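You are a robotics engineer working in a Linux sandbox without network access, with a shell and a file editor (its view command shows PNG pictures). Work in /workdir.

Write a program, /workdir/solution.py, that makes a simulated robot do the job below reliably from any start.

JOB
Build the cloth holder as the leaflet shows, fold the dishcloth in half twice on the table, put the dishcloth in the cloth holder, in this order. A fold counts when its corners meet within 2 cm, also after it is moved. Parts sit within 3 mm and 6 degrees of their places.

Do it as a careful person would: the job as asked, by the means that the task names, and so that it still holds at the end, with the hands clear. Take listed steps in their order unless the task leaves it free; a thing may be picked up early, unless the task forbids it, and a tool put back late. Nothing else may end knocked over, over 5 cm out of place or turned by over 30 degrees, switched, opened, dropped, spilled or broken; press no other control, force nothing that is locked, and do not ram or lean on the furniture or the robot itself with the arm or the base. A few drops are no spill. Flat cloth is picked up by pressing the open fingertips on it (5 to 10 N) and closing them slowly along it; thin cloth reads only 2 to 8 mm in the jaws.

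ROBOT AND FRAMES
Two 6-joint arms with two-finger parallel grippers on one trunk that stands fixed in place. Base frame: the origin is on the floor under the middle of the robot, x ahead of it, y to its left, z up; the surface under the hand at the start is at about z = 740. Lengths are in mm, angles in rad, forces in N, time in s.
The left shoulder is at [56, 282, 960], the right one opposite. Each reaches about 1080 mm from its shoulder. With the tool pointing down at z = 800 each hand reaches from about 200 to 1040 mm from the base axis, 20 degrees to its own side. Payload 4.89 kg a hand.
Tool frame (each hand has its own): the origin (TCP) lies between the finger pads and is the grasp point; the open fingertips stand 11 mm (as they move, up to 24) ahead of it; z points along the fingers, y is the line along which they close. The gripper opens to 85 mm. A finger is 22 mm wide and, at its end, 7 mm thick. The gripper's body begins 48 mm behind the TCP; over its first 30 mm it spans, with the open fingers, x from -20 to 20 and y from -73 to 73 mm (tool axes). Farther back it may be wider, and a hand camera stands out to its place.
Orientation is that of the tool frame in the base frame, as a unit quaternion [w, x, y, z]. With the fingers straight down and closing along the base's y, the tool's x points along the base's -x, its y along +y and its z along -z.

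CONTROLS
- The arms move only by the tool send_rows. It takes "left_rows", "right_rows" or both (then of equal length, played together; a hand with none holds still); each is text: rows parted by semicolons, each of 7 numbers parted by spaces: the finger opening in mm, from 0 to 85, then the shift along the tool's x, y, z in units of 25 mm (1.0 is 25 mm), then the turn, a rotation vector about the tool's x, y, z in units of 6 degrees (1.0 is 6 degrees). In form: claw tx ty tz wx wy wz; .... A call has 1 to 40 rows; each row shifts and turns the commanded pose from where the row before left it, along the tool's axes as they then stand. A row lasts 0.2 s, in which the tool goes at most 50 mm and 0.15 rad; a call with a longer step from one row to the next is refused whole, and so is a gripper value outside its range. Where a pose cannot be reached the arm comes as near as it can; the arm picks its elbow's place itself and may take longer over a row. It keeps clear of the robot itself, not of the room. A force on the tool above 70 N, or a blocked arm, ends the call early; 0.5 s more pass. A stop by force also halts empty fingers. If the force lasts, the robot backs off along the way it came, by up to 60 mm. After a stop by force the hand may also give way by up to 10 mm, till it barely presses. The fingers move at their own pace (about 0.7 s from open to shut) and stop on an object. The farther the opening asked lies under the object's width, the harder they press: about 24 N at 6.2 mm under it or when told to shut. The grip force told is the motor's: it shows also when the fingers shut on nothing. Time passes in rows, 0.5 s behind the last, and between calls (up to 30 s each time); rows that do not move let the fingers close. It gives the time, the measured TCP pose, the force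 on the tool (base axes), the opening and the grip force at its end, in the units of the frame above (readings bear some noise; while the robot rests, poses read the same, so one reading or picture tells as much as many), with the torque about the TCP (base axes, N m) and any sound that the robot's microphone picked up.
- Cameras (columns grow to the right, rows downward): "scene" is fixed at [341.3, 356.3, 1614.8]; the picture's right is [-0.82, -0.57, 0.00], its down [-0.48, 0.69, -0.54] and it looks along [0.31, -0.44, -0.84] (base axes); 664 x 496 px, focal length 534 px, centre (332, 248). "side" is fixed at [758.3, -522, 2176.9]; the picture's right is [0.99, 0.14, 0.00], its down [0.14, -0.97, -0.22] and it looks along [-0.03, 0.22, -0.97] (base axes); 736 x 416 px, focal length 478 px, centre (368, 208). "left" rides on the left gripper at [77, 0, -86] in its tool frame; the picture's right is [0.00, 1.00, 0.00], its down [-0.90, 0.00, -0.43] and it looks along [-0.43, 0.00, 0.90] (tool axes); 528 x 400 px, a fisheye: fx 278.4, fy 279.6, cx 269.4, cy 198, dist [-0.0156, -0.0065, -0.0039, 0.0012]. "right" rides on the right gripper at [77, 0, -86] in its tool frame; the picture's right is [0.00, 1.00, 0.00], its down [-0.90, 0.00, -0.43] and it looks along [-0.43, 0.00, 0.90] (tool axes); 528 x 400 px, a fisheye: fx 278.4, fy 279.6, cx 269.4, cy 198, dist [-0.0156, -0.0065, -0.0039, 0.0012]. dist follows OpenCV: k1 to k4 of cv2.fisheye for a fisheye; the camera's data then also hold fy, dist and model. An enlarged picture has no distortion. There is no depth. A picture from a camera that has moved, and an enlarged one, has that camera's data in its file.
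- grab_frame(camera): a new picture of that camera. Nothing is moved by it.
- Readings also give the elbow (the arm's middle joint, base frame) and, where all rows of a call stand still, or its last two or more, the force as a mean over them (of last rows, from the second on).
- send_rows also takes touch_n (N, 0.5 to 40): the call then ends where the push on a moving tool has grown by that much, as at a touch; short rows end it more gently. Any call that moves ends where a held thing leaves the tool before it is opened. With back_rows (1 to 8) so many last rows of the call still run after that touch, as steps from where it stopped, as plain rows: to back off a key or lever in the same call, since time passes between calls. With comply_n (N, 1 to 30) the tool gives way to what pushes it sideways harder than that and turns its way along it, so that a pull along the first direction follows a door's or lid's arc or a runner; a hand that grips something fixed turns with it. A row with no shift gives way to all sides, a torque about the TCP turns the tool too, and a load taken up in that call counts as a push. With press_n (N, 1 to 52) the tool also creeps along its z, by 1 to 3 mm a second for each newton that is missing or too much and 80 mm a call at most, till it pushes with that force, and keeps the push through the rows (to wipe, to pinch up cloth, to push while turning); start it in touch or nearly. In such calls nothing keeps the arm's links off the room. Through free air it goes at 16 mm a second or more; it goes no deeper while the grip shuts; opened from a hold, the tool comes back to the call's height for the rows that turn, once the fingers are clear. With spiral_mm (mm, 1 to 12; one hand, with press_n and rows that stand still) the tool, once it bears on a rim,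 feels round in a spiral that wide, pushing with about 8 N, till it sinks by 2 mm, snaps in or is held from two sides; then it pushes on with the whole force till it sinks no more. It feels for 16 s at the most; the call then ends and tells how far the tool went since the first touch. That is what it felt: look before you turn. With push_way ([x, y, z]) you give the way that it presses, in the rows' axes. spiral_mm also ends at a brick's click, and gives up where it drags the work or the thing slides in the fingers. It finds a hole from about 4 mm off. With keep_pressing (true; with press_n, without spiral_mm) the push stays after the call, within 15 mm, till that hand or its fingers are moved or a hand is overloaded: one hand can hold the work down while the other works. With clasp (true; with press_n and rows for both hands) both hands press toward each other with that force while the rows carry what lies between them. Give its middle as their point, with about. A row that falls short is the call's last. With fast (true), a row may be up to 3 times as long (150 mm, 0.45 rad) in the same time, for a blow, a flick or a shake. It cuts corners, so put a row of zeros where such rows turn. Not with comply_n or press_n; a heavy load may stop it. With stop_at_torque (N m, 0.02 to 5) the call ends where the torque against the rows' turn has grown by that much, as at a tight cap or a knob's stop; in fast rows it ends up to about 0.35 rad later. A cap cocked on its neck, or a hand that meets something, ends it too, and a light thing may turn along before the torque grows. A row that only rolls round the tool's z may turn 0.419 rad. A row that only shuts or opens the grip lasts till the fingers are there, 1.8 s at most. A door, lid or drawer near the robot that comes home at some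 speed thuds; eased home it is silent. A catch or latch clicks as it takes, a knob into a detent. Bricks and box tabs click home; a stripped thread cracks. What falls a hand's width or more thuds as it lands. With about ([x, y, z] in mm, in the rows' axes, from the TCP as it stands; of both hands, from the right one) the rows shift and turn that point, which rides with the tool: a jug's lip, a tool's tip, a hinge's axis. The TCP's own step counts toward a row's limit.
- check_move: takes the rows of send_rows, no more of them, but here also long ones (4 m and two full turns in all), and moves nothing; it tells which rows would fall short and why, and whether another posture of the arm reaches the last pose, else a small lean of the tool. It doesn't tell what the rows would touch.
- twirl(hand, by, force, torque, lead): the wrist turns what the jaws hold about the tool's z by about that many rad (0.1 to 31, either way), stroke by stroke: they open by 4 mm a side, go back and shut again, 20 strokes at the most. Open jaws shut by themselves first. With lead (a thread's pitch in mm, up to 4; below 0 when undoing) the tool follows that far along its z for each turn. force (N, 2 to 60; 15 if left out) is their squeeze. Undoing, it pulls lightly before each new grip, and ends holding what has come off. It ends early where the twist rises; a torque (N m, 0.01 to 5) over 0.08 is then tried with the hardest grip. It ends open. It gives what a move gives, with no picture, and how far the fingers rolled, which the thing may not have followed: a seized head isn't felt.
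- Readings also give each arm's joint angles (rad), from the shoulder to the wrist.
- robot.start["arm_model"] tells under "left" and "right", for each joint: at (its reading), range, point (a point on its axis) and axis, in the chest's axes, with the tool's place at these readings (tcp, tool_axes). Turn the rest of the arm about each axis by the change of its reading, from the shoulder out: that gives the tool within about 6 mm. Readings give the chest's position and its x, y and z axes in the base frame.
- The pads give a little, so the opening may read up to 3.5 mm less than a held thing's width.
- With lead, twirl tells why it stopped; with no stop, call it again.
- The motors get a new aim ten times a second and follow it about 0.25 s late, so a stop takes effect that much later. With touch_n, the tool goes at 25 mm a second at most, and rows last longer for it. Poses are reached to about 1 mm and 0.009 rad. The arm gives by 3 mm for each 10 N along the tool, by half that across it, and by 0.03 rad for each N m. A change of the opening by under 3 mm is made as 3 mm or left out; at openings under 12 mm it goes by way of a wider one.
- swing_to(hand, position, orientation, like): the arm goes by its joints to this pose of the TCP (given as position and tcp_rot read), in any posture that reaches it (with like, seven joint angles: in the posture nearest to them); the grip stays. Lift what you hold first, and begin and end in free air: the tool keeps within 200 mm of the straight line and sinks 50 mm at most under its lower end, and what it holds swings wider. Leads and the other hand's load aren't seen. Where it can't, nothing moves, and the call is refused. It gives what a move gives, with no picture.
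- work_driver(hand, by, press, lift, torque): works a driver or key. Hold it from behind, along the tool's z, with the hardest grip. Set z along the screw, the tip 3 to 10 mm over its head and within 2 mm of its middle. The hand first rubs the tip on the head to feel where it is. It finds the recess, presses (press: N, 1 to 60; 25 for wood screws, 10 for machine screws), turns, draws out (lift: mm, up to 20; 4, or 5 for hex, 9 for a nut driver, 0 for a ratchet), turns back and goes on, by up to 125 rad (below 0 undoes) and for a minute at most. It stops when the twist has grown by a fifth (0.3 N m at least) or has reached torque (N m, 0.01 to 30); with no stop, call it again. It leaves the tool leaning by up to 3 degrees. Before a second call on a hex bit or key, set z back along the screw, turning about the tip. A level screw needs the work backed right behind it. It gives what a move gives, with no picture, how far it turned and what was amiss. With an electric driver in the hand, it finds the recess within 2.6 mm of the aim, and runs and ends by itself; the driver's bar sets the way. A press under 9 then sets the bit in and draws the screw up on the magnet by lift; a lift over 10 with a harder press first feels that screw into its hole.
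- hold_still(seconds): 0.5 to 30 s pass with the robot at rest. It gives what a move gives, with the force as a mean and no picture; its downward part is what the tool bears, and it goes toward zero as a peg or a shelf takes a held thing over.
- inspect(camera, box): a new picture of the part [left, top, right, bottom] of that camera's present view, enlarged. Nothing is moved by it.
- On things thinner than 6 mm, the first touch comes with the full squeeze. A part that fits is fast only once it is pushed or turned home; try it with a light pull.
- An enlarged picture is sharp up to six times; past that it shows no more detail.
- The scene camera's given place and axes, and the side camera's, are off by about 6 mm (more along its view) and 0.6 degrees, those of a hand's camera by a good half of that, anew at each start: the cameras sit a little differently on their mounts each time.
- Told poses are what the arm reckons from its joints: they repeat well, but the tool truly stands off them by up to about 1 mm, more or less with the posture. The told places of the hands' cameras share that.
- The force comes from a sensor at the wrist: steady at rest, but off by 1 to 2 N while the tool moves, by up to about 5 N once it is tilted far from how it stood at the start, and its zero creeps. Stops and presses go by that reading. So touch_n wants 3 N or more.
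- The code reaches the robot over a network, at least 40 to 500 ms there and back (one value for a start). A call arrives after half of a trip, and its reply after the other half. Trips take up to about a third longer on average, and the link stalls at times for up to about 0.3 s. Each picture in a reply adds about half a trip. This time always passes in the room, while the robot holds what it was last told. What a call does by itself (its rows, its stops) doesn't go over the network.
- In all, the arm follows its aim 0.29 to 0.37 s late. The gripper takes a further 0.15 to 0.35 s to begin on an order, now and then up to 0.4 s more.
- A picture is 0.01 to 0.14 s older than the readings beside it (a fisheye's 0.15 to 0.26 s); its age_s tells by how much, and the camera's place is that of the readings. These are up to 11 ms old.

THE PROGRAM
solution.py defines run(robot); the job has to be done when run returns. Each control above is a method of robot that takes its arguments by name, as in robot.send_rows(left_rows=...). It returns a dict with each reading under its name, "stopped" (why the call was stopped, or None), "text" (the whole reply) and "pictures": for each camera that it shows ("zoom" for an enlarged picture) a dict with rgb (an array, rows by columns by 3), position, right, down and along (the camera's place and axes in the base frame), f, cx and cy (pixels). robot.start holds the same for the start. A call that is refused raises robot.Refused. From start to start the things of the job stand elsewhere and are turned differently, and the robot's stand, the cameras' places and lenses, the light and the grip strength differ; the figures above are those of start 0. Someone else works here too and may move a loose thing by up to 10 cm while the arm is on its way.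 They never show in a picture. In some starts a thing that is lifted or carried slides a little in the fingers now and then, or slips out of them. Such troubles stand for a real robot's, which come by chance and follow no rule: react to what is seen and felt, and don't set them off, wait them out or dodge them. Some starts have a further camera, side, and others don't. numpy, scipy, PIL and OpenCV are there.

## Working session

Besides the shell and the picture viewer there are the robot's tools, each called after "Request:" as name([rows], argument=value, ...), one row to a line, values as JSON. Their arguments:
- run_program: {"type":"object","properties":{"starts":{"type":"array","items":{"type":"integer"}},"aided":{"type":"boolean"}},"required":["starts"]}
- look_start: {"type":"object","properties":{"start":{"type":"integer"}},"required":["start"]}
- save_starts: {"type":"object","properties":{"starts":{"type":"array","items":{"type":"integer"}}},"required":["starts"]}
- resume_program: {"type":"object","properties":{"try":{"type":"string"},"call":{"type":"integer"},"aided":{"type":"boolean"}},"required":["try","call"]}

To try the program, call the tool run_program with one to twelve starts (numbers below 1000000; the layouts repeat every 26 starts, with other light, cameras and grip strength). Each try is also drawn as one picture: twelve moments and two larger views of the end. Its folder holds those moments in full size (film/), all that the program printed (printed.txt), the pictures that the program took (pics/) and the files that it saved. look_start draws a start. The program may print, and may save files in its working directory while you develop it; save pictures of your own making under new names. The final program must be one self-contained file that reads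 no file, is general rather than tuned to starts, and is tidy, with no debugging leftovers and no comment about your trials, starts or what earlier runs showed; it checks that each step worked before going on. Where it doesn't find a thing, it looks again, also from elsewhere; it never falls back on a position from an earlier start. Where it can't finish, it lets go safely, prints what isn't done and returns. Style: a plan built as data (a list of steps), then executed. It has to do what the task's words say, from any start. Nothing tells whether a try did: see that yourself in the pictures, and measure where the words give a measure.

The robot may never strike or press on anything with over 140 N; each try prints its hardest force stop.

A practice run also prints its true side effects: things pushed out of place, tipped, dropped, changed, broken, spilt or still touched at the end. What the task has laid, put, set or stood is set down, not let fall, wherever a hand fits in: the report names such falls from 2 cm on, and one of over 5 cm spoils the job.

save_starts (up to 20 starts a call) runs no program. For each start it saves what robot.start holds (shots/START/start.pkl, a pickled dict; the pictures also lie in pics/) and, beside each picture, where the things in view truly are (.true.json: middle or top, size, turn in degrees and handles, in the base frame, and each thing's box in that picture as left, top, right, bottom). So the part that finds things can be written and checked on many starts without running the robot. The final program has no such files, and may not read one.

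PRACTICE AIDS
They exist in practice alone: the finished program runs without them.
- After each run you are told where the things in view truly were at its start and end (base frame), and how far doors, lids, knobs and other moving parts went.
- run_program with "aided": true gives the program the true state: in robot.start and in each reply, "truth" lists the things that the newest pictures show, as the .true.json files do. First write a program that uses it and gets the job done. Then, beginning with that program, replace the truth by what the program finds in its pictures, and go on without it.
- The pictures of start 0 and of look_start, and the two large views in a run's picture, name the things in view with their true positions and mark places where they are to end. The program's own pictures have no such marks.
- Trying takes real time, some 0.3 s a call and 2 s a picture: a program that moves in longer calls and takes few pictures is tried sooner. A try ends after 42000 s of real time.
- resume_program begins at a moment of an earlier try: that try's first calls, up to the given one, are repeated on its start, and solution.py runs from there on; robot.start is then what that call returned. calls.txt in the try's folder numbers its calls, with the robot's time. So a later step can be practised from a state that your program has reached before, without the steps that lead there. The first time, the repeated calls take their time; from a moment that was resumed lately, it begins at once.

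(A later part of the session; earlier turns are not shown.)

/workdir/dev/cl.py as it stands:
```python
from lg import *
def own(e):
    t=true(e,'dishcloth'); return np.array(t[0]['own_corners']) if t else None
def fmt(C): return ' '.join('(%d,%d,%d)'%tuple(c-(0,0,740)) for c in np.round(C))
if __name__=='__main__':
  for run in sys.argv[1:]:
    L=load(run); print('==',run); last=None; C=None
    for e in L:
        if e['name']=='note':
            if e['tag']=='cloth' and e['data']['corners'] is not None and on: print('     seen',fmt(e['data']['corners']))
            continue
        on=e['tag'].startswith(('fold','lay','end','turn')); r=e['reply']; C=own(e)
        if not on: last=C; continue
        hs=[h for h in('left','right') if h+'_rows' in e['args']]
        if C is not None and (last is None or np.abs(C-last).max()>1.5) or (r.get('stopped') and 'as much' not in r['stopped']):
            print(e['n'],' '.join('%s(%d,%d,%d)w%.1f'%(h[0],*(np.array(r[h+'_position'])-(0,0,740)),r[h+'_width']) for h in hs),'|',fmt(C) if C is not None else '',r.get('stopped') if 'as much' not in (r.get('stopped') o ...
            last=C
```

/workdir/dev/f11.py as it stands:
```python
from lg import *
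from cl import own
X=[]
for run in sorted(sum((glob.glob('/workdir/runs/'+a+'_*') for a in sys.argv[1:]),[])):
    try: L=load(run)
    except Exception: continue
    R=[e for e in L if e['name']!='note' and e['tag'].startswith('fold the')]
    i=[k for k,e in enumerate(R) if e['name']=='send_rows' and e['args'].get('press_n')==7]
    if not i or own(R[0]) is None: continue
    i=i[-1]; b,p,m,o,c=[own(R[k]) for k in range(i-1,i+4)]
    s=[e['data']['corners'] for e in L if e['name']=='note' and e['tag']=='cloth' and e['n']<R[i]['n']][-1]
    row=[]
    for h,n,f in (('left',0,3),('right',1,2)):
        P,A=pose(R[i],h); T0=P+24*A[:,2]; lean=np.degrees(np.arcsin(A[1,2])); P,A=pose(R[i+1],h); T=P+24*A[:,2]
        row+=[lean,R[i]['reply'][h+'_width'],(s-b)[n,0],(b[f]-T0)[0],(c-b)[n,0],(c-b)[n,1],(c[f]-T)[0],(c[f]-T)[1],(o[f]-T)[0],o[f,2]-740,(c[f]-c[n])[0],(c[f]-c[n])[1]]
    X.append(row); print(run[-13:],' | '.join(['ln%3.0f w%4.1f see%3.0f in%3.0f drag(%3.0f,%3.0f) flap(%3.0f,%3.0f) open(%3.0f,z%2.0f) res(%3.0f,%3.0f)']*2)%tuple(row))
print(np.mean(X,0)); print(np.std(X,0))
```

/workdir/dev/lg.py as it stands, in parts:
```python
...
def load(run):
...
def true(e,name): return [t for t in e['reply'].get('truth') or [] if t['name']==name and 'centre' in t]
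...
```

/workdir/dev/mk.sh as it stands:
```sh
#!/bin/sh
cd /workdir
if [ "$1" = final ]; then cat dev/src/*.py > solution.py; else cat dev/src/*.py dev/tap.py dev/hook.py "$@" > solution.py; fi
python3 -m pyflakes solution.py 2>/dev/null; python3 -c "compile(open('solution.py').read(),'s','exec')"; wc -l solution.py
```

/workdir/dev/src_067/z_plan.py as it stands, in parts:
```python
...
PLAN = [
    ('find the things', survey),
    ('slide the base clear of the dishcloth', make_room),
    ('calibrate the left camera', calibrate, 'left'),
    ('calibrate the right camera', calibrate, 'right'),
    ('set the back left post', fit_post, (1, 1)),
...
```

Request:
run_program(starts=[1004,1007,1011,1012,1013,1014,1016,1017,1018,1019,1020,1022], aided=true)

```text
start 1004: the program ran to its end; ended at 324 s after 121 calls; force stops 0; side effects: none; picture: runs/070_start1004/film.png
truly, at the start (base frame, mm): cloth holder middle [649.0, 183.0, 754.0], turned -103.0 degrees; corner post middle [555.0, -355.0, 784.0], turned -90.0 degrees; corner post middle [615.0, -355.0, 784.0], turned -90.0 degrees; corner post middle [675.0, -355.0, 784.0], turned -90.0 degrees; corner post middle [735.0, -355.0, 784.0], turned -90.0 degrees; holder rail middle [604.0, -611.0, 754.0], turned -11.0 degrees; holder rail middle [591.0, -457.0, 757.0], turned 89.0 degrees; holder rail middle [645.0, -415.0, 757.0], turned -90.0 degrees; dishcloth middle [656.0, -131.0, 743.0], its own corners [[501.0, 27.0, 743.0], [498.0, -275.0, 745.0], [802.0, -283.0, 743.0], [804.0, 19.0, 743.0]], 100% lying open; table top [845.0, -140.0, 740.0], turned 90.0 degrees; cloth holder top [649.0, 183.0, 754.0], turned -103.0 degrees; rail board middle [645.0, -440.0, 750.0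], turned -90.0 degrees; red t-shirt middle [745.0, 566.0, 742.0], its own corners (two of the hem, then the upper outer ends) [[578.0, 335.0, 742.0], [911.0, 335.0, 742.0], [997.0, 681.0, 743.0], [493.0, 681.0, 743.0]], the middle of its top edge [745.0, 769.0, 742.0], 100% lying open; cloth holder leaflet middle [1001.0, -161.0, 873.0], turned -78.0 degrees
truly, at the end (base frame, mm): cloth holder middle [607.0, 191.0, 754.0], turned -92.0 degrees; corner post middle [555.0, -355.0, 784.0], turned -90.0 degrees; corner post middle [615.0, -355.0, 784.0], turned -90.0 degrees; corner post middle [675.0, -355.0, 784.0], turned -90.0 degrees; corner post middle [735.0, -355.0, 784.0], turned -90.0 degrees; holder rail middle [604.0, -611.0, 754.0], turned -11.0 degrees; holder rail middle [591.0, -457.0, 757.0], turned 89.0 degrees; holder rail middle [645.0, -415.0, 757.0], turned -90.0 degrees; dishcloth middle [604.0, 179.0, 770.0], its own corners [[524.0, 127.0, 757.0], [530.0, 126.0, 774.0], [517.0, 120.0, 768.0], [519.0, 121.0, 762.0]], 26% lying open; table top [845.0, -140.0, 740.0], turned 90.0 degrees; cloth holder top [607.0, 191.0, 754.0], turned -92.0 degrees; rail board middle [645.0, -440.0, 750.0], turned -90.0 degrees; red t-shirt middle [745.0, 566.0, 742.0], its own corners (two of the hem, then the upper outer ends) [[578.0, 335.0, 742.0], [911.0, 335.0, 742.0], [997.0, 681.0, 743.0], [493.0, 681.0, 743.0]], the middle of its top edge [745.0, 769.0, 742.0], 100% lying open
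wall 649

start 1007: the program ran to its end; ended at 354 s after 145 calls; force stops 0; side effects: none; picture: runs/070_start1007/film.png
truly, at the start (base frame, mm): cloth holder middle [827.0, 192.0, 754.0], turned -56.0 degrees; corner post middle [687.0, -307.0, 784.0], turned -95.0 degrees; corner post middle [747.0, -313.0, 784.0], turned -95.0 degrees; corner post middle [807.0, -318.0, 784.0], turned -95.0 degrees; corner post middle [867.0, -323.0, 784.0], turned -95.0 degrees; holder rail middle [729.0, -557.0, 753.0], turned -123.0 degrees; holder rail middle [767.0, -430.0, 757.0], turned -95.0 degrees; holder rail middle [647.0, -262.0, 756.0], turned 2.0 degrees; dishcloth middle [805.0, -80.0, 745.0], its own corners [[657.0, 80.0, 743.0], [655.0, -219.0, 759.0], [952.0, -231.0, 743.0], [947.0, 72.0, 743.0]], 100% lying open; table top [995.0, -90.0, 740.0], turned 90.0 degrees; cloth holder top [827.0, 192.0, 754.0], turned -56.0 degrees; rail board middle [770.0, -400.0, 750.0], turned -95.0 degrees
truly, at the end (base frame, mm): cloth holder middle [751.0, 238.0, 754.0], turned -88.0 degrees; corner post middle [687.0, -307.0, 784.0], turned -95.0 degrees; corner post middle [747.0, -313.0, 784.0], turned -95.0 degrees; corner post middle [807.0, -318.0, 784.0], turned -95.0 degrees; corner post middle [867.0, -323.0, 784.0], turned -95.0 degrees; holder rail middle [729.0, -557.0, 753.0], turned -123.0 degrees; holder rail middle [767.0, -430.0, 757.0], turned -95.0 degrees; holder rail middle [627.0, -269.0, 754.0], turned 42.0 degrees; dishcloth middle [752.0, 235.0, 771.0], its own corners [[672.0, 181.0, 757.0], [682.0, 173.0, 773.0], [666.0, 175.0, 767.0], [670.0, 179.0, 762.0]], 26% lying open; table top [995.0, -90.0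, 740.0], turned 90.0 degrees; cloth holder top [751.0, 238.0, 754.0], turned -88.0 degrees
wall 869

start 1011: the program ran to its end; ended at 417 s after 141 calls; force stops 0; side effects: none; picture: runs/070_start1011/film.png
truly, at the start (base frame, mm): cloth holder middle [680.0, 167.0, 754.0], turned -72.0 degrees; corner post middle [555.0, -255.0, 784.0], turned -90.0 degrees; corner post middle [615.0, -255.0, 784.0], turned -90.0 degrees; corner post middle [675.0, -255.0, 784.0], turned -90.0 degrees; corner post middle [735.0, -255.0, 784.0], turned -90.0 degrees; holder rail middle [584.0, -484.0, 747.0], turned -89.0 degrees; holder rail middle [645.0, -370.0, 757.0], turned -90.0 degrees; holder rail middle [645.0, -315.0, 757.0], turned -90.0 degrees; dishcloth middle [656.0, -30.0, 748.0], its own corners [[508.0, 126.0, 743.0], [498.0, -170.0, 745.0], [800.0, -181.0, 743.0], [799.0, 114.0, 775.0]], 100% lying open; table top [845.0, -40.0, 740.0], turned 90.0 degrees; cloth holder top [680.0, 167.0, 754.0], turned -72.0 degrees; rail board middle [645.0, -340.0, 750.0], turned -90.0 degrees
truly, at the end (base frame, mm): cloth holder middle [612.0, 284.0, 754.0], turned -92.0 degrees; corner post middle [555.0, -255.0, 784.0], turned -90.0 degrees; corner post middle [615.0, -255.0, 784.0], turned -90.0 degrees; corner post middle [675.0, -255.0, 784.0], turned -90.0 degrees; corner post middle [735.0, -255.0, 784.0], turned -90.0 degrees; holder rail middle [584.0, -484.0, 747.0], turned -89.0 degrees; holder rail middle [645.0, -370.0, 757.0], turned -90.0 degrees; holder rail middle [645.0, -315.0, 757.0], turned -90.0 degrees; dishcloth middle [614.0, 278.0, 771.0], its own corners [[533.0, 237.0, 757.0], [536.0, 222.0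, 773.0], [523.0, 227.0, 763.0], [532.0, 224.0, 760.0]], 26% lying open; table top [845.0, -40.0, 740.0], turned 90.0 degrees; cloth holder top [612.0, 284.0, 754.0], turned -92.0 degrees; red t-shirt middle [745.0, 666.0, 742.0], its own corners (two of the hem, then the upper outer ends) [[578.0, 435.0, 742.0], [911.0, 435.0, 742.0], [997.0, 781.0, 743.0], [493.0, 781.0, 743.0]], the middle of its top edge [745.0, 869.0, 742.0], 100% lying open
wall 868

start 1012: the program ran to its end; ended at 387 s after 155 calls; force stops 0; side effects: none; picture: runs/070_start1012/film.png
truly, at the start (base frame, mm): cloth holder middle [776.0, 119.0, 754.0], turned -91.0 degrees; corner post middle [590.0, -413.0, 784.0], turned -87.0 degrees; corner post middle [650.0, -410.0, 784.0], turned -87.0 degrees; corner post middle [710.0, -407.0, 784.0], turned -87.0 degrees; corner post middle [770.0, -404.0, 784.0], turned -87.0 degrees; holder rail middle [602.0, -600.0, 757.0], turned -68.0 degrees; holder rail middle [686.0, -523.0, 757.0], turned -87.0 degrees; holder rail middle [683.0, -468.0, 757.0], turned -87.0 degrees; dishcloth middle [706.0, -181.0, 743.0], its own corners [[551.0, -23.0, 743.0], [548.0, -325.0, 745.0], [852.0, -333.0, 743.0], [854.0, -31.0, 743.0]], 100% lying open; table top [895.0, -190.0, 740.0], turned 90.0 degrees; cloth holder top [776.0, 119.0, 754.0], turned -91.0 degrees; rail board middle [684.0, -493.0, 750.0], turned -87.0 degrees
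truly, at the end (base frame, mm): cloth holder middle [656.0, 136.0, 754.0], turned -88.0 degrees; corner post middle [590.0, -413.0, 784.0], turned -87.0 degrees; corner post middle [650.0, -410.0, 784.0], turned -87.0 degrees; corner post middle [710.0, -407.0, 784.0], turned -87.0 degrees; corner post middle [770.0, -404.0, 784.0], turned -87.0 degrees; holder rail middle [602.0, -600.0, 757.0], turned -68.0 degrees; holder rail middle [686.0, -523.0, 757.0], turned -87.0 degrees; holder rail middle [683.0, -468.0, 757.0], turned -87.0 degrees; dishcloth middle [661.0, 128.0, 771.0], its own corners [[590.0, 68.0, 757.0], [586.0, 70.0, 774.0], [576.0, 67.0, 765.0], [584.0, 64.0, 762.0]], 25% lying open; table top [895.0, -190.0, 740.0], turned 90.0 degrees; cloth holder top [656.0, 136.0, 754.0], turned -88.0 degrees; rail board middle [684.0, -493.0, 750.0], turned -87.0 degrees
wall 851

start 1013: the program ran to its end; ended at 368 s after 143 calls; force stops 0; side effects: none; picture: runs/070_start1013/film.png
truly, at the start (base frame, mm): cloth holder middle [747.0, 172.0, 754.0], turned -84.0 degrees; corner post middle [655.0, -355.0, 784.0], turned -90.0 degrees; corner post middle [715.0, -355.0, 784.0], turned -90.0 degrees; corner post middle [775.0, -355.0, 784.0], turned -90.0 degrees; corner post middle [835.0, -355.0, 784.0], turned -90.0 degrees; holder rail middle [745.0, -606.0, 752.0], turned 116.0 degrees; holder rail middle [745.0, -470.0, 757.0], turned -90.0 degrees; holder rail middle [745.0, -415.0, 757.0], turned -90.0 degrees; dishcloth middle [756.0, -131.0, 743.0], its own corners [[601.0, 28.0, 743.0], [598.0, -274.0, 745.0], [902.0, -283.0, 743.0], [904.0, 19.0, 743.0]], 100% lying open; table top [945.0, -140.0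, 740.0], turned 90.0 degrees; cloth holder top [747.0, 172.0, 754.0], turned -84.0 degrees; rail board middle [745.0, -440.0, 750.0], turned -90.0 degrees
truly, at the end (base frame, mm): cloth holder middle [707.0, 194.0, 754.0], turned -88.0 degrees; corner post middle [655.0, -355.0, 784.0], turned -90.0 degrees; corner post middle [715.0, -355.0, 784.0], turned -90.0 degrees; corner post middle [775.0, -355.0, 784.0], turned -90.0 degrees; corner post middle [835.0, -355.0, 784.0], turned -90.0 degrees; holder rail middle [745.0, -606.0, 752.0], turned 116.0 degrees; holder rail middle [745.0, -470.0, 757.0], turned -90.0 degrees; holder rail middle [745.0, -415.0, 757.0], turned -90.0 degrees; dishcloth middle [710.0, 186.0, 771.0], its own corners [[639.0, 125.0, 757.0], [636.0, 124.0, 774.0], [625.0, 126.0, 764.0], [634.0, 122.0, 762.0]], 26% lying open; table top [945.0, -140.0, 740.0], turned 90.0 degrees; cloth holder top [707.0, 194.0, 754.0], turned -88.0 degrees
wall 763

start 1014: the program ran to its end; ended at 397 s after 147 calls; force stops 0; side effects: none; picture: runs/070_start1014/film.png
truly, at the start (base frame, mm): cloth holder middle [757.0, 80.0, 754.0], turned -110.0 degrees; corner post middle [640.0, -364.0, 784.0], turned -89.0 degrees; corner post middle [700.0, -363.0, 784.0], turned -89.0 degrees; corner post middle [760.0, -362.0, 784.0], turned -89.0 degrees; corner post middle [820.0, -361.0, 784.0], turned -89.0 degrees; holder rail middle [685.0, -599.0, 754.0], turned 52.0 degrees; holder rail middle [732.0, -478.0, 757.0], turned -89.0 degrees; holder rail middle [731.0, -423.0, 757.0], turned -89.0 degrees; dishcloth middle [756.0, -130.0, 748.0], its own corners [[605.0, 18.0, 783.0], [600.0, -272.0,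 745.0], [903.0, -280.0, 743.0], [896.0, 17.0, 743.0]], 99% lying open; table top [945.0, -140.0, 740.0], turned 90.0 degrees; cloth holder top [757.0, 80.0, 754.0], turned -110.0 degrees; rail board middle [731.0, -448.0, 750.0], turned -89.0 degrees
truly, at the end (base frame, mm): cloth holder middle [705.0, 185.0, 754.0], turned -88.0 degrees; corner post middle [640.0, -364.0, 784.0], turned -89.0 degrees; corner post middle [700.0, -363.0, 784.0], turned -89.0 degrees; corner post middle [760.0, -362.0, 784.0], turned -89.0 degrees; corner post middle [820.0, -361.0, 784.0], turned -89.0 degrees; holder rail middle [685.0, -599.0, 754.0], turned 52.0 degrees; holder rail middle [732.0, -478.0, 757.0], turned -89.0 degrees; holder rail middle [731.0, -423.0, 757.0], turned -89.0 degrees; dishcloth middle [711.0, 179.0, 771.0], its own corners [[637.0, 120.0, 757.0], [636.0, 118.0, 774.0], [625.0, 122.0, 763.0], [635.0, 116.0, 762.0]], 26% lying open; table top [945.0, -140.0, 740.0], turned 90.0 degrees; cloth holder top [705.0, 185.0, 754.0], turned -88.0 degrees; rail board middle [731.0, -448.0, 750.0], turned -89.0 degrees
wall 859

start 1016: the program ran to its end; ended at 350 s after 129 calls; force stops 0; side effects: none; picture: runs/070_start1016/film.png
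truly, at the start (base frame, mm): cloth holder middle [641.0, 167.0, 754.0], turned -88.0 degrees; corner post middle [505.0, -355.0, 784.0], turned -90.0 degrees; corner post middle [565.0, -355.0, 784.0], turned -90.0 degrees; corner post middle [625.0, -355.0, 784.0], turned -90.0 degrees; corner post middle [685.0, -355.0, 784.0], turned -90.0 degrees; holder rail middle [576.0, -589.0, 747.0], turned 81.0 degrees; holder rail middle [595.0, -470.0, 757.0], turned -90.0 degrees; holder rail middle [595.0, -415.0, 757.0], turned -90.0 degrees; dishcloth middle [606.0, -131.0, 743.0], its own corners [[451.0, 27.0, 743.0], [448.0, -275.0, 745.0], [752.0, -283.0, 743.0], [754.0, 19.0, 743.0]], 100% lying open; table top [795.0, -140.0, 740.0], turned 90.0 degrees; cloth holder top [641.0, 167.0, 754.0], turned -88.0 degrees; rail board middle [595.0, -440.0, 750.0], turned -90.0 degrees; cloth holder leaflet middle [924.0, -45.0, 873.0], turned -79.0 degrees; red t-shirt middle [695.0, 566.0, 742.0], its own corners (two of the hem, then the upper outer ends) [[528.0, 335.0, 742.0], [861.0, 335.0, 742.0], [947.0, 681.0, 743.0], [443.0, 681.0, 743.0]], the middle of its top edge [695.0, 769.0, 742.0], 100% lying open
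truly, at the end (base frame, mm): cloth holder middle [612.0, 181.0, 754.0], turned -90.0 degrees; corner post middle [505.0, -355.0, 784.0], turned -90.0 degrees; corner post middle [565.0, -355.0, 784.0], turned -90.0 degrees; corner post middle [625.0, -355.0, 784.0], turned -90.0 degrees; corner post middle [685.0, -355.0, 784.0], turned -90.0 degrees; holder rail middle [576.0, -589.0, 747.0], turned 81.0 degrees; holder rail middle [595.0, -470.0, 757.0], turned -90.0 degrees; holder rail middle [595.0, -415.0, 757.0], turned -90.0 degrees; dishcloth middle [615.0, 174.0, 772.0], its own corners [[538.0, 130.0, 757.0], [535.0, 121.0, 773.0], [521.0, 126.0, 764.0], [529.0, 126.0, 760.0]], 25% lying open; table top [795.0, -140.0, 740.0], turned 90.0 degrees; cloth holder top [612.0, 181.0, 754.0], turned -90.0 degrees; red t-shirt middle [695.0, 566.0, 742.0], its own corners (two of the hem, then the upper outer ends) [[528.0, 335.0, 742.0], [861.0, 335.0, 742.0], [947.0, 681.0, 743.0], [443.0, 681.0, 743.0]], the middle of its top edge [695.0, 769.0, 742.0], 100% lying open; rail board middle [595.0, -440.0, 750.0], turned -90.0 degrees
wall 654

start 1017: the program ran to its end; ended at 361 s after 145 calls; force stops 0; side effects: none; picture: runs/070_start1017/film.png
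truly, at the start (base frame, mm): cloth holder middle [562.0, 319.0, 754.0], turned -105.0 degrees; corner post middle [482.0, -218.0, 784.0], turned -88.0 degrees; corner post middle [542.0, -216.0, 784.0], turned -88.0 degrees; corner post middle [602.0, -213.0, 784.0], turned -88.0 degrees; corner post middle [661.0, -211.0, 784.0], turned -88.0 degrees; holder rail middle [578.0, -384.0, 757.0], turned -88.0 degrees; holder rail middle [576.0, -329.0, 757.0], turned -88.0 degrees; holder rail middle [570.0, -259.0, 757.0], turned 86.0 degrees; dishcloth middle [606.0, 19.0, 743.0], its own corners [[451.0, 177.0, 743.0], [448.0, -125.0, 745.0], [752.0, -133.0, 743.0], [754.0, 169.0, 743.0]], 100% lying open; table top [795.0, 10.0, 740.0], turned 90.0 degrees; cloth holder top [562.0, 319.0, 754.0], turned -105.0 degrees; rail board middle [575.0, -299.0, 750.0], turned -88.0 degrees; red t-shirt middle [695.0, 716.0, 742.0], its own corners (two of the hem, then the upper outer ends) [[528.0, 485.0, 742.0], [861.0, 485.0, 742.0], [947.0, 831.0, 743.0], [443.0, 831.0, 743.0]], the middle of its top edge [695.0, 919.0, 742.0], 100% lying open
truly, at the end (base frame, mm): cloth holder middle [602.0, 341.0, 754.0], turned -92.0 degrees; corner post middle [482.0, -218.0, 784.0], turned -88.0 degrees; corner post middle [542.0, -216.0, 784.0], turned -88.0 degrees; corner post middle [602.0, -213.0, 784.0], turned -88.0 degrees; corner post middle [661.0, -211.0, 784.0], turned -88.0 degrees; holder rail middle [578.0, -384.0, 757.0], turned -88.0 degrees; holder rail middle [576.0, -329.0, 757.0], turned -88.0 degrees; holder rail middle [570.0, -259.0, 757.0], turned 86.0 degrees; dishcloth middle [605.0, 333.0, 771.0], its own corners [[529.0, 279.0, 757.0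], [528.0, 277.0, 774.0], [517.0, 278.0, 764.0], [523.0, 274.0, 762.0]], 25% lying open; table top [795.0, 10.0, 740.0], turned 90.0 degrees; cloth holder top [602.0, 341.0, 754.0], turned -92.0 degrees; red t-shirt middle [695.0, 716.0, 742.0], its own corners (two of the hem, then the upper outer ends) [[528.0, 485.0, 742.0], [861.0, 485.0, 742.0], [947.0, 831.0, 743.0], [443.0, 831.0, 743.0]], the middle of its top edge [695.0, 919.0, 742.0], 100% lying open
wall 779

start 1018: the program ran to its end; ended at 384 s after 145 calls; force stops 0; side effects: none; picture: runs/070_start1018/film.png
truly, at the start (base frame, mm): cloth holder middle [653.0, 244.0, 754.0], turned -92.0 degrees; corner post middle [505.0, -255.0, 784.0], turned -90.0 degrees; corner post middle [565.0, -255.0, 784.0], turned -90.0 degrees; corner post middle [625.0, -255.0, 784.0], turned -90.0 degrees; corner post middle [685.0, -255.0, 784.0], turned -90.0 degrees; holder rail middle [598.0, -509.0, 747.0], turned 73.0 degrees; holder rail middle [595.0, -370.0, 757.0], turned -90.0 degrees; holder rail middle [538.0, -298.0, 757.0], turned 91.0 degrees; dishcloth middle [606.0, -31.0, 743.0], its own corners [[451.0, 127.0, 743.0], [448.0, -175.0, 745.0], [752.0, -183.0, 743.0], [754.0, 119.0, 745.0]], 100% lying open; table top [795.0, -40.0, 740.0], turned 90.0 degrees; cloth holder top [653.0, 244.0, 754.0], turned -92.0 degrees; rail board middle [595.0, -340.0, 750.0], turned -90.0 degrees
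truly, at the end (base frame, mm): cloth holder middle [613.0, 290.0, 754.0], turned -87.0 degrees; corner post middle [505.0, -255.0, 784.0], turned -90.0 degrees; corner post middle [565.0, -255.0, 784.0], turned -90.0 degrees; corner post middle [625.0, -255.0, 784.0], turned -90.0 degrees; corner post middle [685.0, -255.0, 784.0], turned -90.0 degrees; holder rail middle [598.0, -509.0, 747.0], turned 73.0 degrees; holder rail middle [595.0, -370.0, 757.0], turned -90.0 degrees; holder rail middle [538.0, -298.0, 757.0], turned 91.0 degrees; dishcloth middle [617.0, 279.0, 771.0], its own corners [[547.0, 220.0, 757.0], [544.0, 218.0, 774.0], [533.0, 215.0, 766.0], [541.0, 216.0, 762.0]], 26% lying open; table top [795.0, -40.0, 740.0], turned 90.0 degrees; cloth holder top [613.0, 290.0, 754.0], turned -87.0 degrees; red t-shirt middle [695.0, 666.0, 742.0], its own corners (two of the hem, then the upper outer ends) [[528.0, 435.0, 742.0], [861.0, 435.0, 742.0], [947.0, 781.0, 743.0], [443.0, 781.0, 743.0]], the middle of its top edge [695.0, 869.0, 742.0], 100% lying open; rail board middle [595.0, -340.0, 750.0], turned -90.0 degrees
wall 804

start 1019: the program ran to its end; ended at 388 s after 137 calls; force stops 0; side effects: none; picture: runs/070_start1019/film.png
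truly, at the start (base frame, mm): cloth holder middle [629.0, 216.0, 754.0], turned -74.0 degrees; corner post middle [555.0, -305.0, 784.0], turned -90.0 degrees; corner post middle [615.0, -305.0, 784.0], turned -90.0 degrees; corner post middle [675.0, -305.0, 784.0], turned -90.0 degrees; corner post middle [735.0, -305.0, 784.0], turned -90.0 degrees; holder rail middle [588.0, -518.0, 755.0], turned 59.0 degrees; holder rail middle [645.0, -420.0, 757.0], turned -90.0 degrees; holder rail middle [645.0, -365.0, 757.0], turned -90.0 degrees; dishcloth middle [655.0, -81.0, 743.0], its own corners [[497.0, 74.0, 743.0], [499.0, -225.0, 745.0], [802.0, -232.0, 743.0], [800.0, 70.0, 743.0]], 100% lying open; table top [845.0, -90.0, 740.0], turned 90.0 degrees; cloth holder top [629.0, 216.0, 754.0], turned -74.0 degrees; rail board middle [645.0, -390.0, 750.0], turned -90.0 degrees; red t-shirt middle [745.0, 616.0, 742.0], its own corners (two of the hem, then the upper outer ends) [[578.0, 385.0, 742.0], [911.0, 385.0, 742.0], [997.0, 731.0, 743.0], [493.0, 731.0, 743.0]], the middle of its top edge [745.0, 819.0, 742.0], 100% lying open
truly, at the end (base frame, mm): cloth holder middle [611.0, 240.0, 754.0], turned -87.0 degrees; corner post middle [555.0, -305.0, 784.0], turned -90.0 degrees; corner post middle [615.0, -305.0, 784.0], turned -90.0 degrees; corner post middle [675.0, -305.0, 784.0], turned -90.0 degrees; corner post middle [735.0, -305.0, 784.0], turned -90.0 degrees; holder rail middle [588.0, -518.0, 755.0], turned 59.0 degrees; holder rail middle [645.0, -420.0, 757.0], turned -90.0 degrees; holder rail middle [645.0, -365.0, 757.0], turned -90.0 degrees; dishcloth middle [610.0, 233.0, 771.0], its own corners [[537.0, 173.0, 757.0],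 [539.0, 170.0, 774.0], [528.0, 168.0, 767.0], [531.0, 169.0, 762.0]], 25% lying open; table top [845.0, -90.0, 740.0], turned 90.0 degrees; cloth holder top [611.0, 240.0, 754.0], turned -87.0 degrees; red t-shirt middle [745.0, 616.0, 742.0], its own corners (two of the hem, then the upper outer ends) [[579.0, 384.0, 742.0], [911.0, 385.0, 742.0], [997.0, 731.0, 743.0], [493.0, 731.0, 743.0]], the middle of its top edge [745.0, 819.0, 742.0], 100% lying open; rail board middle [645.0, -390.0, 750.0], turned -90.0 degrees
wall 810

start 1020: the program ran to its end; ended at 420 s after 147 calls; force stops 0; side effects: none; picture: runs/070_start1020/film.png
truly, at the start (base frame, mm): cloth holder middle [657.0, 115.0, 754.0], turned -79.0 degrees; corner post middle [530.0, -304.0, 784.0], turned -91.0 degrees; corner post middle [590.0, -304.0, 784.0], turned -91.0 degrees; corner post middle [650.0, -305.0, 784.0], turned -91.0 degrees; corner post middle [710.0, -306.0, 784.0], turned -91.0 degrees; holder rail middle [559.0, -481.0, 757.0], turned 84.0 degrees; holder rail middle [618.0, -420.0, 757.0], turned -91.0 degrees; holder rail middle [619.0, -365.0, 757.0], turned -91.0 degrees; dishcloth middle [656.0, -80.0, 749.0], its own corners [[505.0, 72.0, 743.0], [497.0, -220.0, 745.0], [801.0, -231.0, 743.0], [803.0, 63.0, 770.0]], 100% lying open; table top [845.0, -90.0, 740.0], turned 90.0 degrees; cloth holder top [657.0, 115.0, 754.0], turned -79.0 degrees; rail board middle [619.0, -390.0, 750.0], turned -91.0 degrees
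truly, at the end (base frame, mm): cloth holder middle [610.0, 232.0, 754.0], turned -92.0 degrees; corner post middle [530.0, -304.0, 784.0], turned -91.0 degrees; corner post middle [590.0, -304.0, 784.0], turned -91.0 degrees; corner post middle [650.0, -305.0, 784.0], turned -91.0 degrees; corner post middle [710.0, -306.0, 784.0], turned -91.0 degrees; holder rail middle [559.0, -481.0, 757.0], turned 84.0 degrees; holder rail middle [618.0, -420.0, 757.0], turned -91.0 degrees; holder rail middle [619.0, -365.0, 757.0], turned -91.0 degrees; dishcloth middle [610.0, 227.0, 771.0], its own corners [[530.0, 181.0, 757.0], [532.0, 174.0, 773.0], [517.0, 179.0, 765.0], [525.0, 177.0, 761.0]], 24% lying open; table top [845.0, -90.0, 740.0], turned 90.0 degrees; cloth holder top [610.0, 232.0, 754.0], turned -92.0 degrees; red t-shirt middle [745.0, 616.0, 742.0], its own corners (two of the hem, then the upper outer ends) [[578.0, 385.0, 742.0], [911.0, 385.0, 742.0], [997.0, 731.0, 743.0], [493.0, 731.0, 743.0]], the middle of its top edge [745.0, 819.0, 742.0], 100% lying open; rail board middle [619.0, -390.0, 750.0], turned -91.0 degrees
wall 918

start 1022: the program ran to its end; ended at 378 s after 138 calls; force stops 0; side effects: none; picture: runs/070_start1022/film.png
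truly, at the start (base frame, mm): cloth holder middle [639.0, 201.0, 754.0], turned -94.0 degrees; corner post middle [544.0, -308.0, 784.0], turned -91.0 degrees; corner post middle [604.0, -309.0, 784.0], turned -91.0 degrees; corner post middle [664.0, -310.0, 784.0], turned -91.0 degrees; corner post middle [724.0, -310.0, 784.0], turned -91.0 degrees; holder rail middle [559.0, -545.0, 754.0], turned 41.0 degrees; holder rail middle [632.0, -424.0, 757.0], turned -91.0 degrees; holder rail middle [633.0, -369.0, 757.0], turned -91.0 degrees; dishcloth middle [656.0, -81.0, 743.0], its own corners [[501.0, 77.0, 743.0], [498.0, -225.0, 745.0], [802.0, -233.0, 743.0], [804.0, 69.0, 743.0]], 100% lying open; table top [845.0, -90.0, 740.0], turned 90.0 degrees; cloth holder top [639.0, 201.0, 754.0], turned -94.0 degrees; rail board middle [632.0, -394.0, 750.0], turned -91.0 degrees
truly, at the end (base frame, mm): cloth holder middle [617.0, 240.0, 754.0], turned -88.0 degrees; corner post middle [544.0, -308.0, 784.0], turned -91.0 degrees; corner post middle [604.0, -309.0, 784.0], turned -91.0 degrees; corner post middle [664.0, -310.0, 784.0], turned -91.0 degrees; corner post middle [724.0, -310.0, 784.0], turned -91.0 degrees; holder rail middle [559.0, -545.0, 754.0], turned 41.0 degrees; holder rail middle [632.0, -424.0, 757.0], turned -91.0 degrees; holder rail middle [633.0, -369.0, 757.0], turned -91.0 degrees; dishcloth middle [620.0, 232.0, 771.0], its own corners [[546.0, 175.0, 757.0], [546.0, 172.0, 774.0], [534.0, 172.0, 766.0], [541.0, 171.0, 762.0]], 25% lying open; table top [845.0, -90.0, 740.0], turned 90.0 degrees; cloth holder top [617.0, 240.0, 754.0], turned -88.0 degrees; red t-shirt middle [745.0, 616.0, 742.0], its own corners (two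 of the hem, then the upper outer ends) [[578.0, 385.0, 742.0], [911.0, 385.0, 742.0], [997.0, 731.0, 743.0], [493.0, 731.0, 743.0]], the middle of its top edge [745.0, 819.0, 742.0], 100% lying open; rail board middle [632.0, -394.0, 750.0], turned -91.0 degrees
wall 764
```

```bash
cd /workdir/dev; python f11.py 070; python f12.py 070
```

```text
070_start1004 ln -0 w 3.9 see -2 in 14 drag( 17,  2) flap(-33, 23) open(-24,z32) res( -4, -2) | ln  0 w 6.7 see -2 in 16 drag( 20,  3) flap(-54,-34) open(-34,z50) res( -4,  6)
070_start1007 ln -8 w 6.7 see -4 in 14 drag( 16,  2) flap(-30, 21) open(-22,z31) res( -1, -3) | ln  0 w 7.7 see -5 in 14 drag( 15, -3) flap(-54,-26) open( 15,z21) res( -2,  9)
070_start1011 ln -0 w 6.7 see -3 in 14 drag( 24,  9) flap(-34, 22) open(-19,z34) res(-14,-10) | ln  1 w 4.1 see -1 in 12 drag( 20,  9) flap(-50,-24) open(  5,z32) res(  0,  8)
070_start1012 ln -0 w 6.7 see -1 in 12 drag( 19,  1) flap(-30, 23) open(-23,z31) res( -1,  1) | ln  0 w 6.7 see -3 in 14 drag( 22,  1) flap(-49,-32) open(-27,z48) res( -3,  8)
070_start1013 ln -0 w 6.8 see -3 in 13 drag( 18,  1) flap(-27, 21) open(-21,z29) res(  1, -1) | ln -0 w 6.8 see -2 in 14 drag( 19,  1) flap(-49,-28) open( 10,z24) res(  2, 12)
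070_start1014 ln  0 w 6.8 see -2 in 12 drag( 18,  5) flap(-30, 22) open(-22,z34) res( -1, -2) | ln  0 w 6.5 see -5 in 15 drag( 15,  4) flap(-49,-26) open( 12,z23) res(  3, 11)
070_start1016 ln -0 w 6.8 see -3 in 12 drag( 19,  2) flap(-26, 20) open(-20,z30) res( -1, -3) | ln -0 w 8.0 see -0 in 14 drag( 19,  2) flap(-53,-28) open( 15,z21) res(  0,  8)
070_start1017 ln  0 w 6.5 see -0 in 10 drag( 19,  4) flap(-30, 23) open(-21,z33) res( -1,  0) | ln  0 w 6.7 see -3 in 16 drag( 18,  3) flap(-52,-27) open( 11,z25) res( -1, 13)
070_start1018 ln -0 w 7.1 see -2 in 13 drag( 16,  1) flap(-29, 23) open(-22,z33) res(  1,  1) | ln -0 w 6.9 see -2 in 14 drag( 22,  0) flap(-53,-28) open( 15,z23) res( -4, 13)
070_start1019 ln -0 w 6.5 see -4 in 14 drag( 16,  1) flap(-30, 22) open(-22,z33) res( -3, -2) | ln -0 w 6.8 see -2 in 14 drag( 21,  0) flap(-49,-29) open( 11,z24) res(  0, 12)
070_start1020 ln  0 w 6.7 see -2 in 13 drag( 18,  5) flap(-29, 23) open(-22,z32) res( -1, -4) | ln  0 w 6.4 see -2 in 12 drag( 19,  3) flap(-47,-27) open( 13,z24) res(  3,  8)
070_start1022 ln  0 w 6.4 see -3 in 13 drag( 19,  2) flap(-27, 21) open(-21,z30) res( -1, -2) | ln  0 w 6.8 see -3 in 15 drag( 20,  1) flap(-50,-29) open( 10,z25) res( -2, 11)
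[ -0.7   6.5  -2.3  12.8  18.2   2.9 -29.6  22.1 -21.6  31.8  -2.2  -2.2   0.1   6.7  -2.5  14.2  19.2   2.  -50.8 -28.2   4.6  28.3  -0.7   9.9]
[ 2.3  0.8  1.1  1.2  2.1  2.3  2.2  0.9  1.1  1.6  3.8  2.8  0.2  0.9  1.4  1.2  2.2  2.8  2.2  2.6 16.1  9.6  2.4  2.3]
turn -1.0
070t1004 L( -4, -2) R( -4,  6) | b( -3,  5) 3( -1, -0) t(  9, 15) | b( -3,  4) 3( -1,  0) t(  8, 13) | b(  0,  4) 3( -2,  0) t( 10, 10) | b(  5,  6) 3( -2, -1) t( 11,  5) max 18 16 16 14
070t1007 L( -1, -3) R( -2,  9) | b( -3, -0) 3( -1, -4) t( 13,  1) | b( -2,  0) 3( -1, -3) t( 14,  1) | b( -1,  0) 3( -2, -2) t( 12, -1) | b(  2,  2) 3( -4, -4) t( 12, -6) max 16 16 14 16
070t1011 L(-14,-10) R(  0,  8) | b(-11, 14) 3( -8,  2) t(  8,  5) | b( -9, 14) 3( -6,  1) t(  9,  3) | b( -6, 15) 3( -6,  2) t(  8,  2) | b(  1, 13) 3( -9,  3) t(  4, -2) max 21 21 19 15
070t1012 L( -1,  1) R( -3,  8) | b(  1,  2) 3( -4,  2) t(  7, 10) | b(  1,  1) 3( -5,  2) t(  5, 10) | b(  1,  1) 3( -5,  3) t(  6, 10) | b(  6,  4) 3( -8,  3) t(  2,  6) max 14 13 13 14
070t1013 L(  1, -1) R(  2, 12) | b( -1,  1) 3( -6,  5) t(  4, 14) | b( -2, -1) 3( -7,  2) t(  5,  6) | b(  0,  0) 3( -5,  3) t(  6,  5) | b(  5,  3) 3( -9,  4) t(  2,  2) max 15 13 11 14
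070t1014 L( -1, -2) R(  3, 11) | b( -3,  2) 3( -7,  4) t(  5,  8) | b( -3,  2) 3( -7,  3) t(  6,  6) | b( -1,  2) 3( -6,  4) t(  7,  5) | b(  2,  4) 3(-10,  6) t(  1,  2) max 13 13 13 12
070t1016 L( -1, -3) R(  0,  8) | b( -3,  2) 3( -4, -4) t( 10, -0) | b( -3,  1) 3( -5, -4) t( 11, -1) | b( -1,  2) 3( -5, -3) t( 10, -3) | b(  9,  4) 3( -8,  0) t(  6, -5) max 15 16 15 17
070t1017 L( -1,  0) R( -1, 13) | b( -0,  1) 3( -5,  4) t(  6,  8) | b(  1,  1) 3( -6,  3) t(  6,  9) | b(  1,  1) 3( -5,  4) t(  6,  8) | b(  6,  5) 3( -6,  4) t(  5,  3) max 12 13 12 12
070t1018 L(  1,  1) R( -4, 13) | b( -0, -0) 3( -3, -3) t(  7,  5) | b(  1, -1) 3( -3, -2) t(  7,  6) | b(  2,  0) 3( -4, -1) t(  7,  6) | b(  6,  4) 3( -8, -1) t(  3,  2) max 13 13 13 15
070t1019 L( -3, -2) R(  0, 12) | b( -2,  4) 3( -1,  1) t(  9,  9) | b( -2,  3) 3( -2,  0) t(  8,  8) | b( -1,  3) 3( -3,  1) t(  8,  6) | b(  6,  4) 3( -3, -1) t(  8,  1) max 13 13 12 11
070t1020 L( -1, -4) R(  3,  8) | b( -4,  3) 3( -6,  3) t(  9,  3) | b( -3,  1) 3( -4, -1) t( 12,  1) | b( -2,  2) 3( -5,  0) t( 11,  0) | b(  5,  4) 3( -8,  2) t(  7, -3) max 15 16 16 16
070t1022 L( -1, -2) R( -2, 11) | b( -2,  2) 3( -6, -0) t(  7,  6) | b( -1,  1) 3( -7,  0) t(  7,  6) | b(  0,  1) 3( -6,  1) t(  7,  5) | b(  5,  4) 3( -7,  1) t(  5,  1) max 14 15 14 12
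mean     L( -2, -2) R( -1, 10) | b( -3,  3) 3( -4,  1) t(  8,  7) | b( -2,  2) 3( -4,  0) t(  8,  6) | b( -1,  3) 3( -4,  1) t(  8,  4) | b(  5,  5) 3( -7,  1) t(  6,  0) max 15 15 14 14
sd       L(  4,  3) R(  2,  2) | b(  3,  4) 3(  2,  3) t(  2,  4) | b(  3,  4) 3(  2,  2) t(  3,  4) | b(  2,  4) 3(  1,  2) t(  2,  4) | b(  2,  3) 3(  2,  3) t(  3,  4) max  2  2  2  2
```

```bash
cd /workdir/dev; cat > f13.py <<'EOF'
from lg import *
from cl import own
X=[]
for run in sorted(sum((glob.glob('/workdir/runs/'+a+'_*') for a in sys.argv[1:]),[])):
    try: L=load(run)
    except Exception: continue
    R=[e for e in L if e['name']!='note' and e['tag'].startswith('fold the')]
    i=[k for k,e in enumerate(R) if e['name']=='send_rows' and e['args'].get('press_n')==7]
    if not i or own(R[0]) is None: continue
    i=i[-1]; b,p,m,o,c=[own(R[k]) for k in range(i-1,i+4)]
    t=true(R[i-1],'dishcloth')[0]; mid=np.array(t['centre'])-b.mean(0)
    sh=(b[2:].mean(0)-b[:2].mean(0))[1]; yaw=-(b[0]-b[1])[0]
    print(run[-13:],'mid(%3.0f,%3.0f) shear %3.0f yaw %3.0f moved %3.0f| pinch L(%3.0f,%3.0f) R(%3.0f,%3.0f) FR(%3.0f,%3.0f) FL(%3.0f,%3.0f) swing L(%3.0f,%3.0f) R(%3.0f,%3.0f) res L(%3.0f,%3.0f)'%(*mid[:2],sh,yaw,(b-own(R[0])).mean(0)[1],*(p-b)[:,:2].ravel(),*(c-p)[:2,:2].ravel(),*(c[3]-c[0])[:2]))
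print(t)
EOF
python f13.py 062 063 067 069 070
```

```text
062_start1003 mid(  4, -3) shear  -6 yaw  -1 moved -11| pinch L( 18,  1) R( 19,  1) FR(-11,  1) FL(-13, -2) swing L(  0,  0) R(  0,  0) res L(-10, -6)
062_start1004 mid(  4, -3) shear  -6 yaw  -0 moved  -5| pinch L( 19,  1) R( 18,  1) FR(-12,  1) FL(-13, -3) swing L( -1,  0) R(  0, -1) res L( -7, -5)
062_start1008 mid(  4, -4) shear  -6 yaw  -0 moved  -8| pinch L( 19,  0) R( 21,  0) FR(-10,  0) FL(-13, -2) swing L(  3,  1) R(-22,  5) res L( -1, -2)
062_start1011 mid(  5, -3) shear   4 yaw   8 moved -21| pinch L( 23,  6) R( 19,  4) FR(-12,  6) FL(-12, -3) swing L( -4,  4) R(  2,  6) res L( 69, -5)
063_start1003 mid(  4, -3) shear  -4 yaw   1 moved -12| pinch L( 17,  0) R( 19,  0) FR(-10,  1) FL(-13, -3) swing L( -4,  1) R(  2,  0) res L(  1,  0)
063_start1004 mid(  4, -3) shear  -6 yaw  -1 moved  -5| pinch L( 33,  7) R( 19,  6) FR(-13,  8) FL(-13, -5) swing L(-15,  1) R(  5,  3) res L( -8, -5)
063_start1008 mid(  4, -3) shear  -6 yaw  -0 moved  -9| pinch L( 18,  0) R( 19,  0) FR(-11,  1) FL(-13, -3) swing L( -3,  1) R(  0,  0) res L(  2,  0)
063_start1011 mid(  4, -3) shear   4 yaw   8 moved -19| pinch L( 19,  1) R( 23, -1) FR( -9,  4) FL(-11, -6) swing L( -3, -1) R( -1,  0) res L(  1, -1)
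067_start1012 mid(  4, -3) shear  -2 yaw   1 moved -10| pinch L( 17,  2) R( 18, -1) FR(-14,  1) FL(-12, -3) swing L( -1,  0) R(  0,  0) res L(  3,  2)
067_start1013 mid(  4, -3) shear  -8 yaw  -1 moved  -5| pinch L( 20,  1) R( 20,  0) FR(-11,  1) FL(-12, -2) swing L( -3,  0) R(  0,  0) res L(  0,  0)
067_start1014 mid(  4, -4) shear   3 yaw   5 moved -16| pinch L( 17,  3) R( 18, -1) FR(-14,  1) FL(-13, -2) swing L( -2,  0) R(  1,  0) res L(  4,  0)
067_start1015 mid(  4, -3) shear  -6 yaw  -2 moved -11| pinch L( 17,  1) R( 18,  0) FR(-13,  1) FL(-13, -1) swing L( -3,  0) R(  1,  1) res L(  5,  3)
067_start1016 mid(  4, -2) shear  -1 yaw   4 moved -14| pinch L( 20,  3) R( 21,  2) FR(-10,  1) FL(-11, -2) swing L( -1, -1) R( -1,  0) res L(  2,  0)
067_start1017 mid(  4, -3) shear  -6 yaw  -1 moved  -8| pinch L( 20,  0) R( 20,  0) FR(-12,  1) FL(-11, -2) swing L( -3,  0) R(  3,  0) res L(  2,  2)
067_start1018 mid(  4, -3) shear  -4 yaw   1 moved  -8| pinch L( 20,  1) R( 21,  0) FR(-10,  1) FL(-11, -3) swing L( -2,  0) R(  0,  0) res L(  2,  1)
067_start1021 mid(  4, -3) shear  -2 yaw  -0 moved -12| pinch L( 15,  0) R( 19, -2) FR(-12,  1) FL(-13, -3) swing L( -1,  0) R(  1,  0) res L(  4,  1)
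067_start1022 mid(  4, -3) shear  -5 yaw   1 moved  -8| pinch L( 19,  0) R( 19,  1) FR(-12,  1) FL(-12, -3) swing L( -3,  0) R(  1,  0) res L(  4,  3)
067_start1023 mid(  5, -3) shear  -8 yaw  -1 moved  -4| pinch L( 20, -1) R( 22, -1) FR( -9,  2) FL(-10, -2) swing L( -5,  0) R(  1,  0) res L(  2,  3)
069_start1000 mid(  4, -2) shear  -7 yaw  -2 moved  -6| pinch L( 20,  2) R( 19,  2) FR(-13,  2) FL(-11, -3) swing L( -1,  0) R(  0,  0) res L( -2, -3)
069_start1001 mid(  5, -2) shear  -2 yaw   2 moved -24| pinch L( 18,  2) R( 16,  0) FR(-16,  1) FL(-14, -3) swing L( -6, -1) R(  5,  1) res L(  6,  3)
069_start1002 mid(  5, -2) shear   0 yaw   5 moved -26| pinch L( 18,  2) R( 18,  0) FR(-11,  1) FL(-15, -3) swing L( -1,  0) R(  0,  0) res L( -1, -5)
069_start1003 mid(  4, -3) shear  -4 yaw  -0 moved -13| pinch L( 19,  2) R( 19,  1) FR(-12,  1) FL(-13, -4) swing L( -3,  0) R(  0,  0) res L(  0, -1)
069_start1004 mid(  4, -3) shear  -2 yaw   2 moved  -7| pinch L( 24,  5) R( 18,  4) FR(-14,  8) FL(-14, -9) swing L( -9,  0) R(  5,  1) res L( -8, -8)
069_start1005 mid(  4, -3) shear  -2 yaw   4 moved  -6| pinch L( 21,  1) R( 19,  1) FR(-11,  1) FL(-10, -4) swing L( -6,  0) R(  3,  0) res L(  7,  2)
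069_start1006 mid(  4, -3) shear  -6 yaw  -2 moved  -9| pinch L( 20,  1) R( 20,  0) FR(-11,  1) FL(-11, -2) swing L( -1,  0) R( -1,  0) res L(  0, -4)
069_start1007 mid(  4, -4) shear -12 yaw   1 moved -20| pinch L( 29,  6) R( 17,  0) FR( -8,  9) FL(-14, -4) swing L(-13, -1) R(  4,  1) res L( -5, -1)
069_start1008 mid(  4, -2) shear  -4 yaw   2 moved  -7| pinch L( 20,  2) R( 19,  2) FR(-11,  2) FL(-12, -3) swing L( -2,  0) R(  0,  0) res L(  2, -2)
069_start1009 mid(  5, -3) shear  -5 yaw   1 moved -17| pinch L( 19,  1) R( 19,  0) FR(-11,  1) FL(-11, -4) swing L( -2,  0) R(  2,  0) res L(  2,  1)
069_start1010 mid(  4, -3) shear   0 yaw   6 moved -13| pinch L( 18,  1) R( 18,  0) FR(-14,  0) FL(-12, -3) swing L( -8, -1) R(  3,  0) res L(  5,  3)
069_start1011 mid(  4, -3) shear  -8 yaw  -2 moved -23| pinch L( 23,  4) R( 18,  2) FR(-12, 10) FL(-13, -3) swing L( -3,  4) R(  0,  5) res L(-10,-10)
070_start1004 mid(  4, -2) shear  -4 yaw   2 moved -11| pinch L( 20,  3) R( 18,  2) FR(-12,  1) FL(-13, -4) swing L( -3, -1) R(  2,  1) res L( -4, -2)
070_start1007 mid(  3, -4) shear -14 yaw  -0 moved -20| pinch L( 21,  2) R( 15, -4) FR(-11,  2) FL(-12, -3) swing L( -5,  0) R(  0,  1) res L( -1, -3)
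070_start1011 mid(  5, -3) shear  -6 yaw  -1 moved -25| pinch L( 31,  9) R( 20,  9) FR(-11, 10) FL(-11, -3) swing L( -7,  0) R(  0,  0) res L(-14,-10)
070_start1012 mid(  5, -3) shear  -1 yaw   5 moved -16| pinch L( 22,  2) R( 20,  1) FR(-11,  1) FL(-10, -3) swing L( -3, -1) R(  2,  0) res L( -1,  1)
070_start1013 mid(  5, -3) shear  -6 yaw   1 moved  -3| pinch L( 20,  1) R( 19,  0) FR(-11,  2) FL(-11, -2) swing L( -2,  0) R(  0,  1) res L(  1, -1)
070_start1014 mid(  5, -3) shear   4 yaw   5 moved -19| pinch L( 20,  6) R( 17,  4) FR(-12,  1) FL(-10, -4) swing L( -2, -1) R( -2,  0) res L( -1, -2)
070_start1016 mid(  4, -3) shear  -8 yaw  -2 moved -24| pinch L( 21,  2) R( 19,  2) FR(-10,  2) FL(-10, -3) swing L( -2,  0) R(  0,  0) res L( -1, -3)
070_start1017 mid(  5, -2) shear   2 yaw   7 moved  -9| pinch L( 22,  4) R( 18,  3) FR(-13,  1) FL( -8, -3) swing L( -3,  0) R(  0,  0) res L( -1,  0)
070_start1018 mid(  4, -4) shear  -5 yaw  -0 moved  -9| pinch L( 20,  1) R( 20,  0) FR(-11,  1) FL(-11, -3) swing L( -4,  0) R(  2,  0) res L(  1,  1)
070_start1019 mid(  5, -3) shear  -6 yaw  -1 moved  -8| pinch L( 19,  1) R( 20,  0) FR(-10,  1) FL(-12, -3) swing L( -3,  0) R(  1,  0) res L( -3, -2)
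070_start1020 mid(  5, -2) shear   0 yaw   2 moved -21| pinch L( 19,  5) R( 19,  3) FR(-10,  1) FL(-11, -2) swing L( -1,  0) R(  0,  0) res L( -1, -4)
070_start1022 mid(  4, -3) shear  -4 yaw   2 moved -13| pinch L( 21,  2) R( 19,  1) FR(-11,  1) FL(-11, -3) swing L( -2,  0) R(  1,  0) res L( -1, -2)
{'name': 'dishcloth', 'centre': [609.0, -92.0, 743.0], 'corners': [[452.0, 64.0, 743.0], [454.0, -238.0, 745.0], [757.0, -242.0, 743.0], [756.0, 61.0, 743.0]], 'top_z': 746.0, 'own_corners': [[452.0, 64.0, 743.0], [454.0, -238.0, 745.0], [757.0, -242.0, 743.0], [756.0, 61.0, 743.0]], 'lies_open': 1.0}
```

```bash
cd /workdir/dev; cat > xp.py <<'EOF'

_pinch=pinch
def pinch(bench,spots,yaw,opening=46):
    _pinch(bench,spots,yaw,opening)
    r=bench.arms.robot
    for c in ('left','right','scene'): r.grab_frame(camera=c)
PLAN[:]=PLAN[:1]
EOF
python res.py 070_start1011 "fold the dishcloth" dev/xp.py; python lg.py 070_start1011 56 66 | cut -c1-260
```

```text
1578 solution.py
resume 070_start1011 call 45
59 fold the dishcloth send 161.6 l[740.   79.8 765. ] w46.8 F[-0.6 -0.5  3.1] | {'stopped': "stopped in row 12 (left hand): the force on the tool changed by as much as was asked; the commanded pose now lies on the row's line, as far along as the tool got"}
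60 fold the dishcloth send 164.7 r[ 740.2 -175.3  765.2] w46.3 F[-0.3 -0.2  2.3] | {'stopped': "stopped in row 11 (right hand): the force on the tool changed by as much as was asked; the commanded pose now lies on the row's line, as far along as the tool got"}
61 fold the dishcloth send 175.2 l[740.4  79.4 767.6] w6.7 F[-2.1  0.1  7.1] r[ 740.1 -174.7  767. ] w4.1 F[-0.5  2.   7.3] | dishcloth[626, -45, 744] yNone tNone 
62 fold the dishcloth send 181.8 l[481.9  84.  778.2] w6.5 F[ 1.8 -1.7  2.9] r[ 506.8 -154.2  777.3] w4.1 F[0.6 1.5 1.6] | dishcloth[545, -38, 748] yNone tNone 
63 fold the dishcloth send 184.1 l[481.7  84.  778.1] w30.5 F[ 1.5 -1.5  2.1] r[ 506.9 -154.3  777.7] w30.0 F[0.3 1.2 1. ] | dishcloth[543, -38, 747] yNone tNone 
64 fold the dishcloth send 187.4 l[429.9  83.8 843.6] w30.5 F[ 0.4 -1.   0.5] r[ 454.1 -154.6  843.8] w30.0 F[0.5 0.9 0.3] | dishcloth[542, -39, 746] yNone tNone 
```

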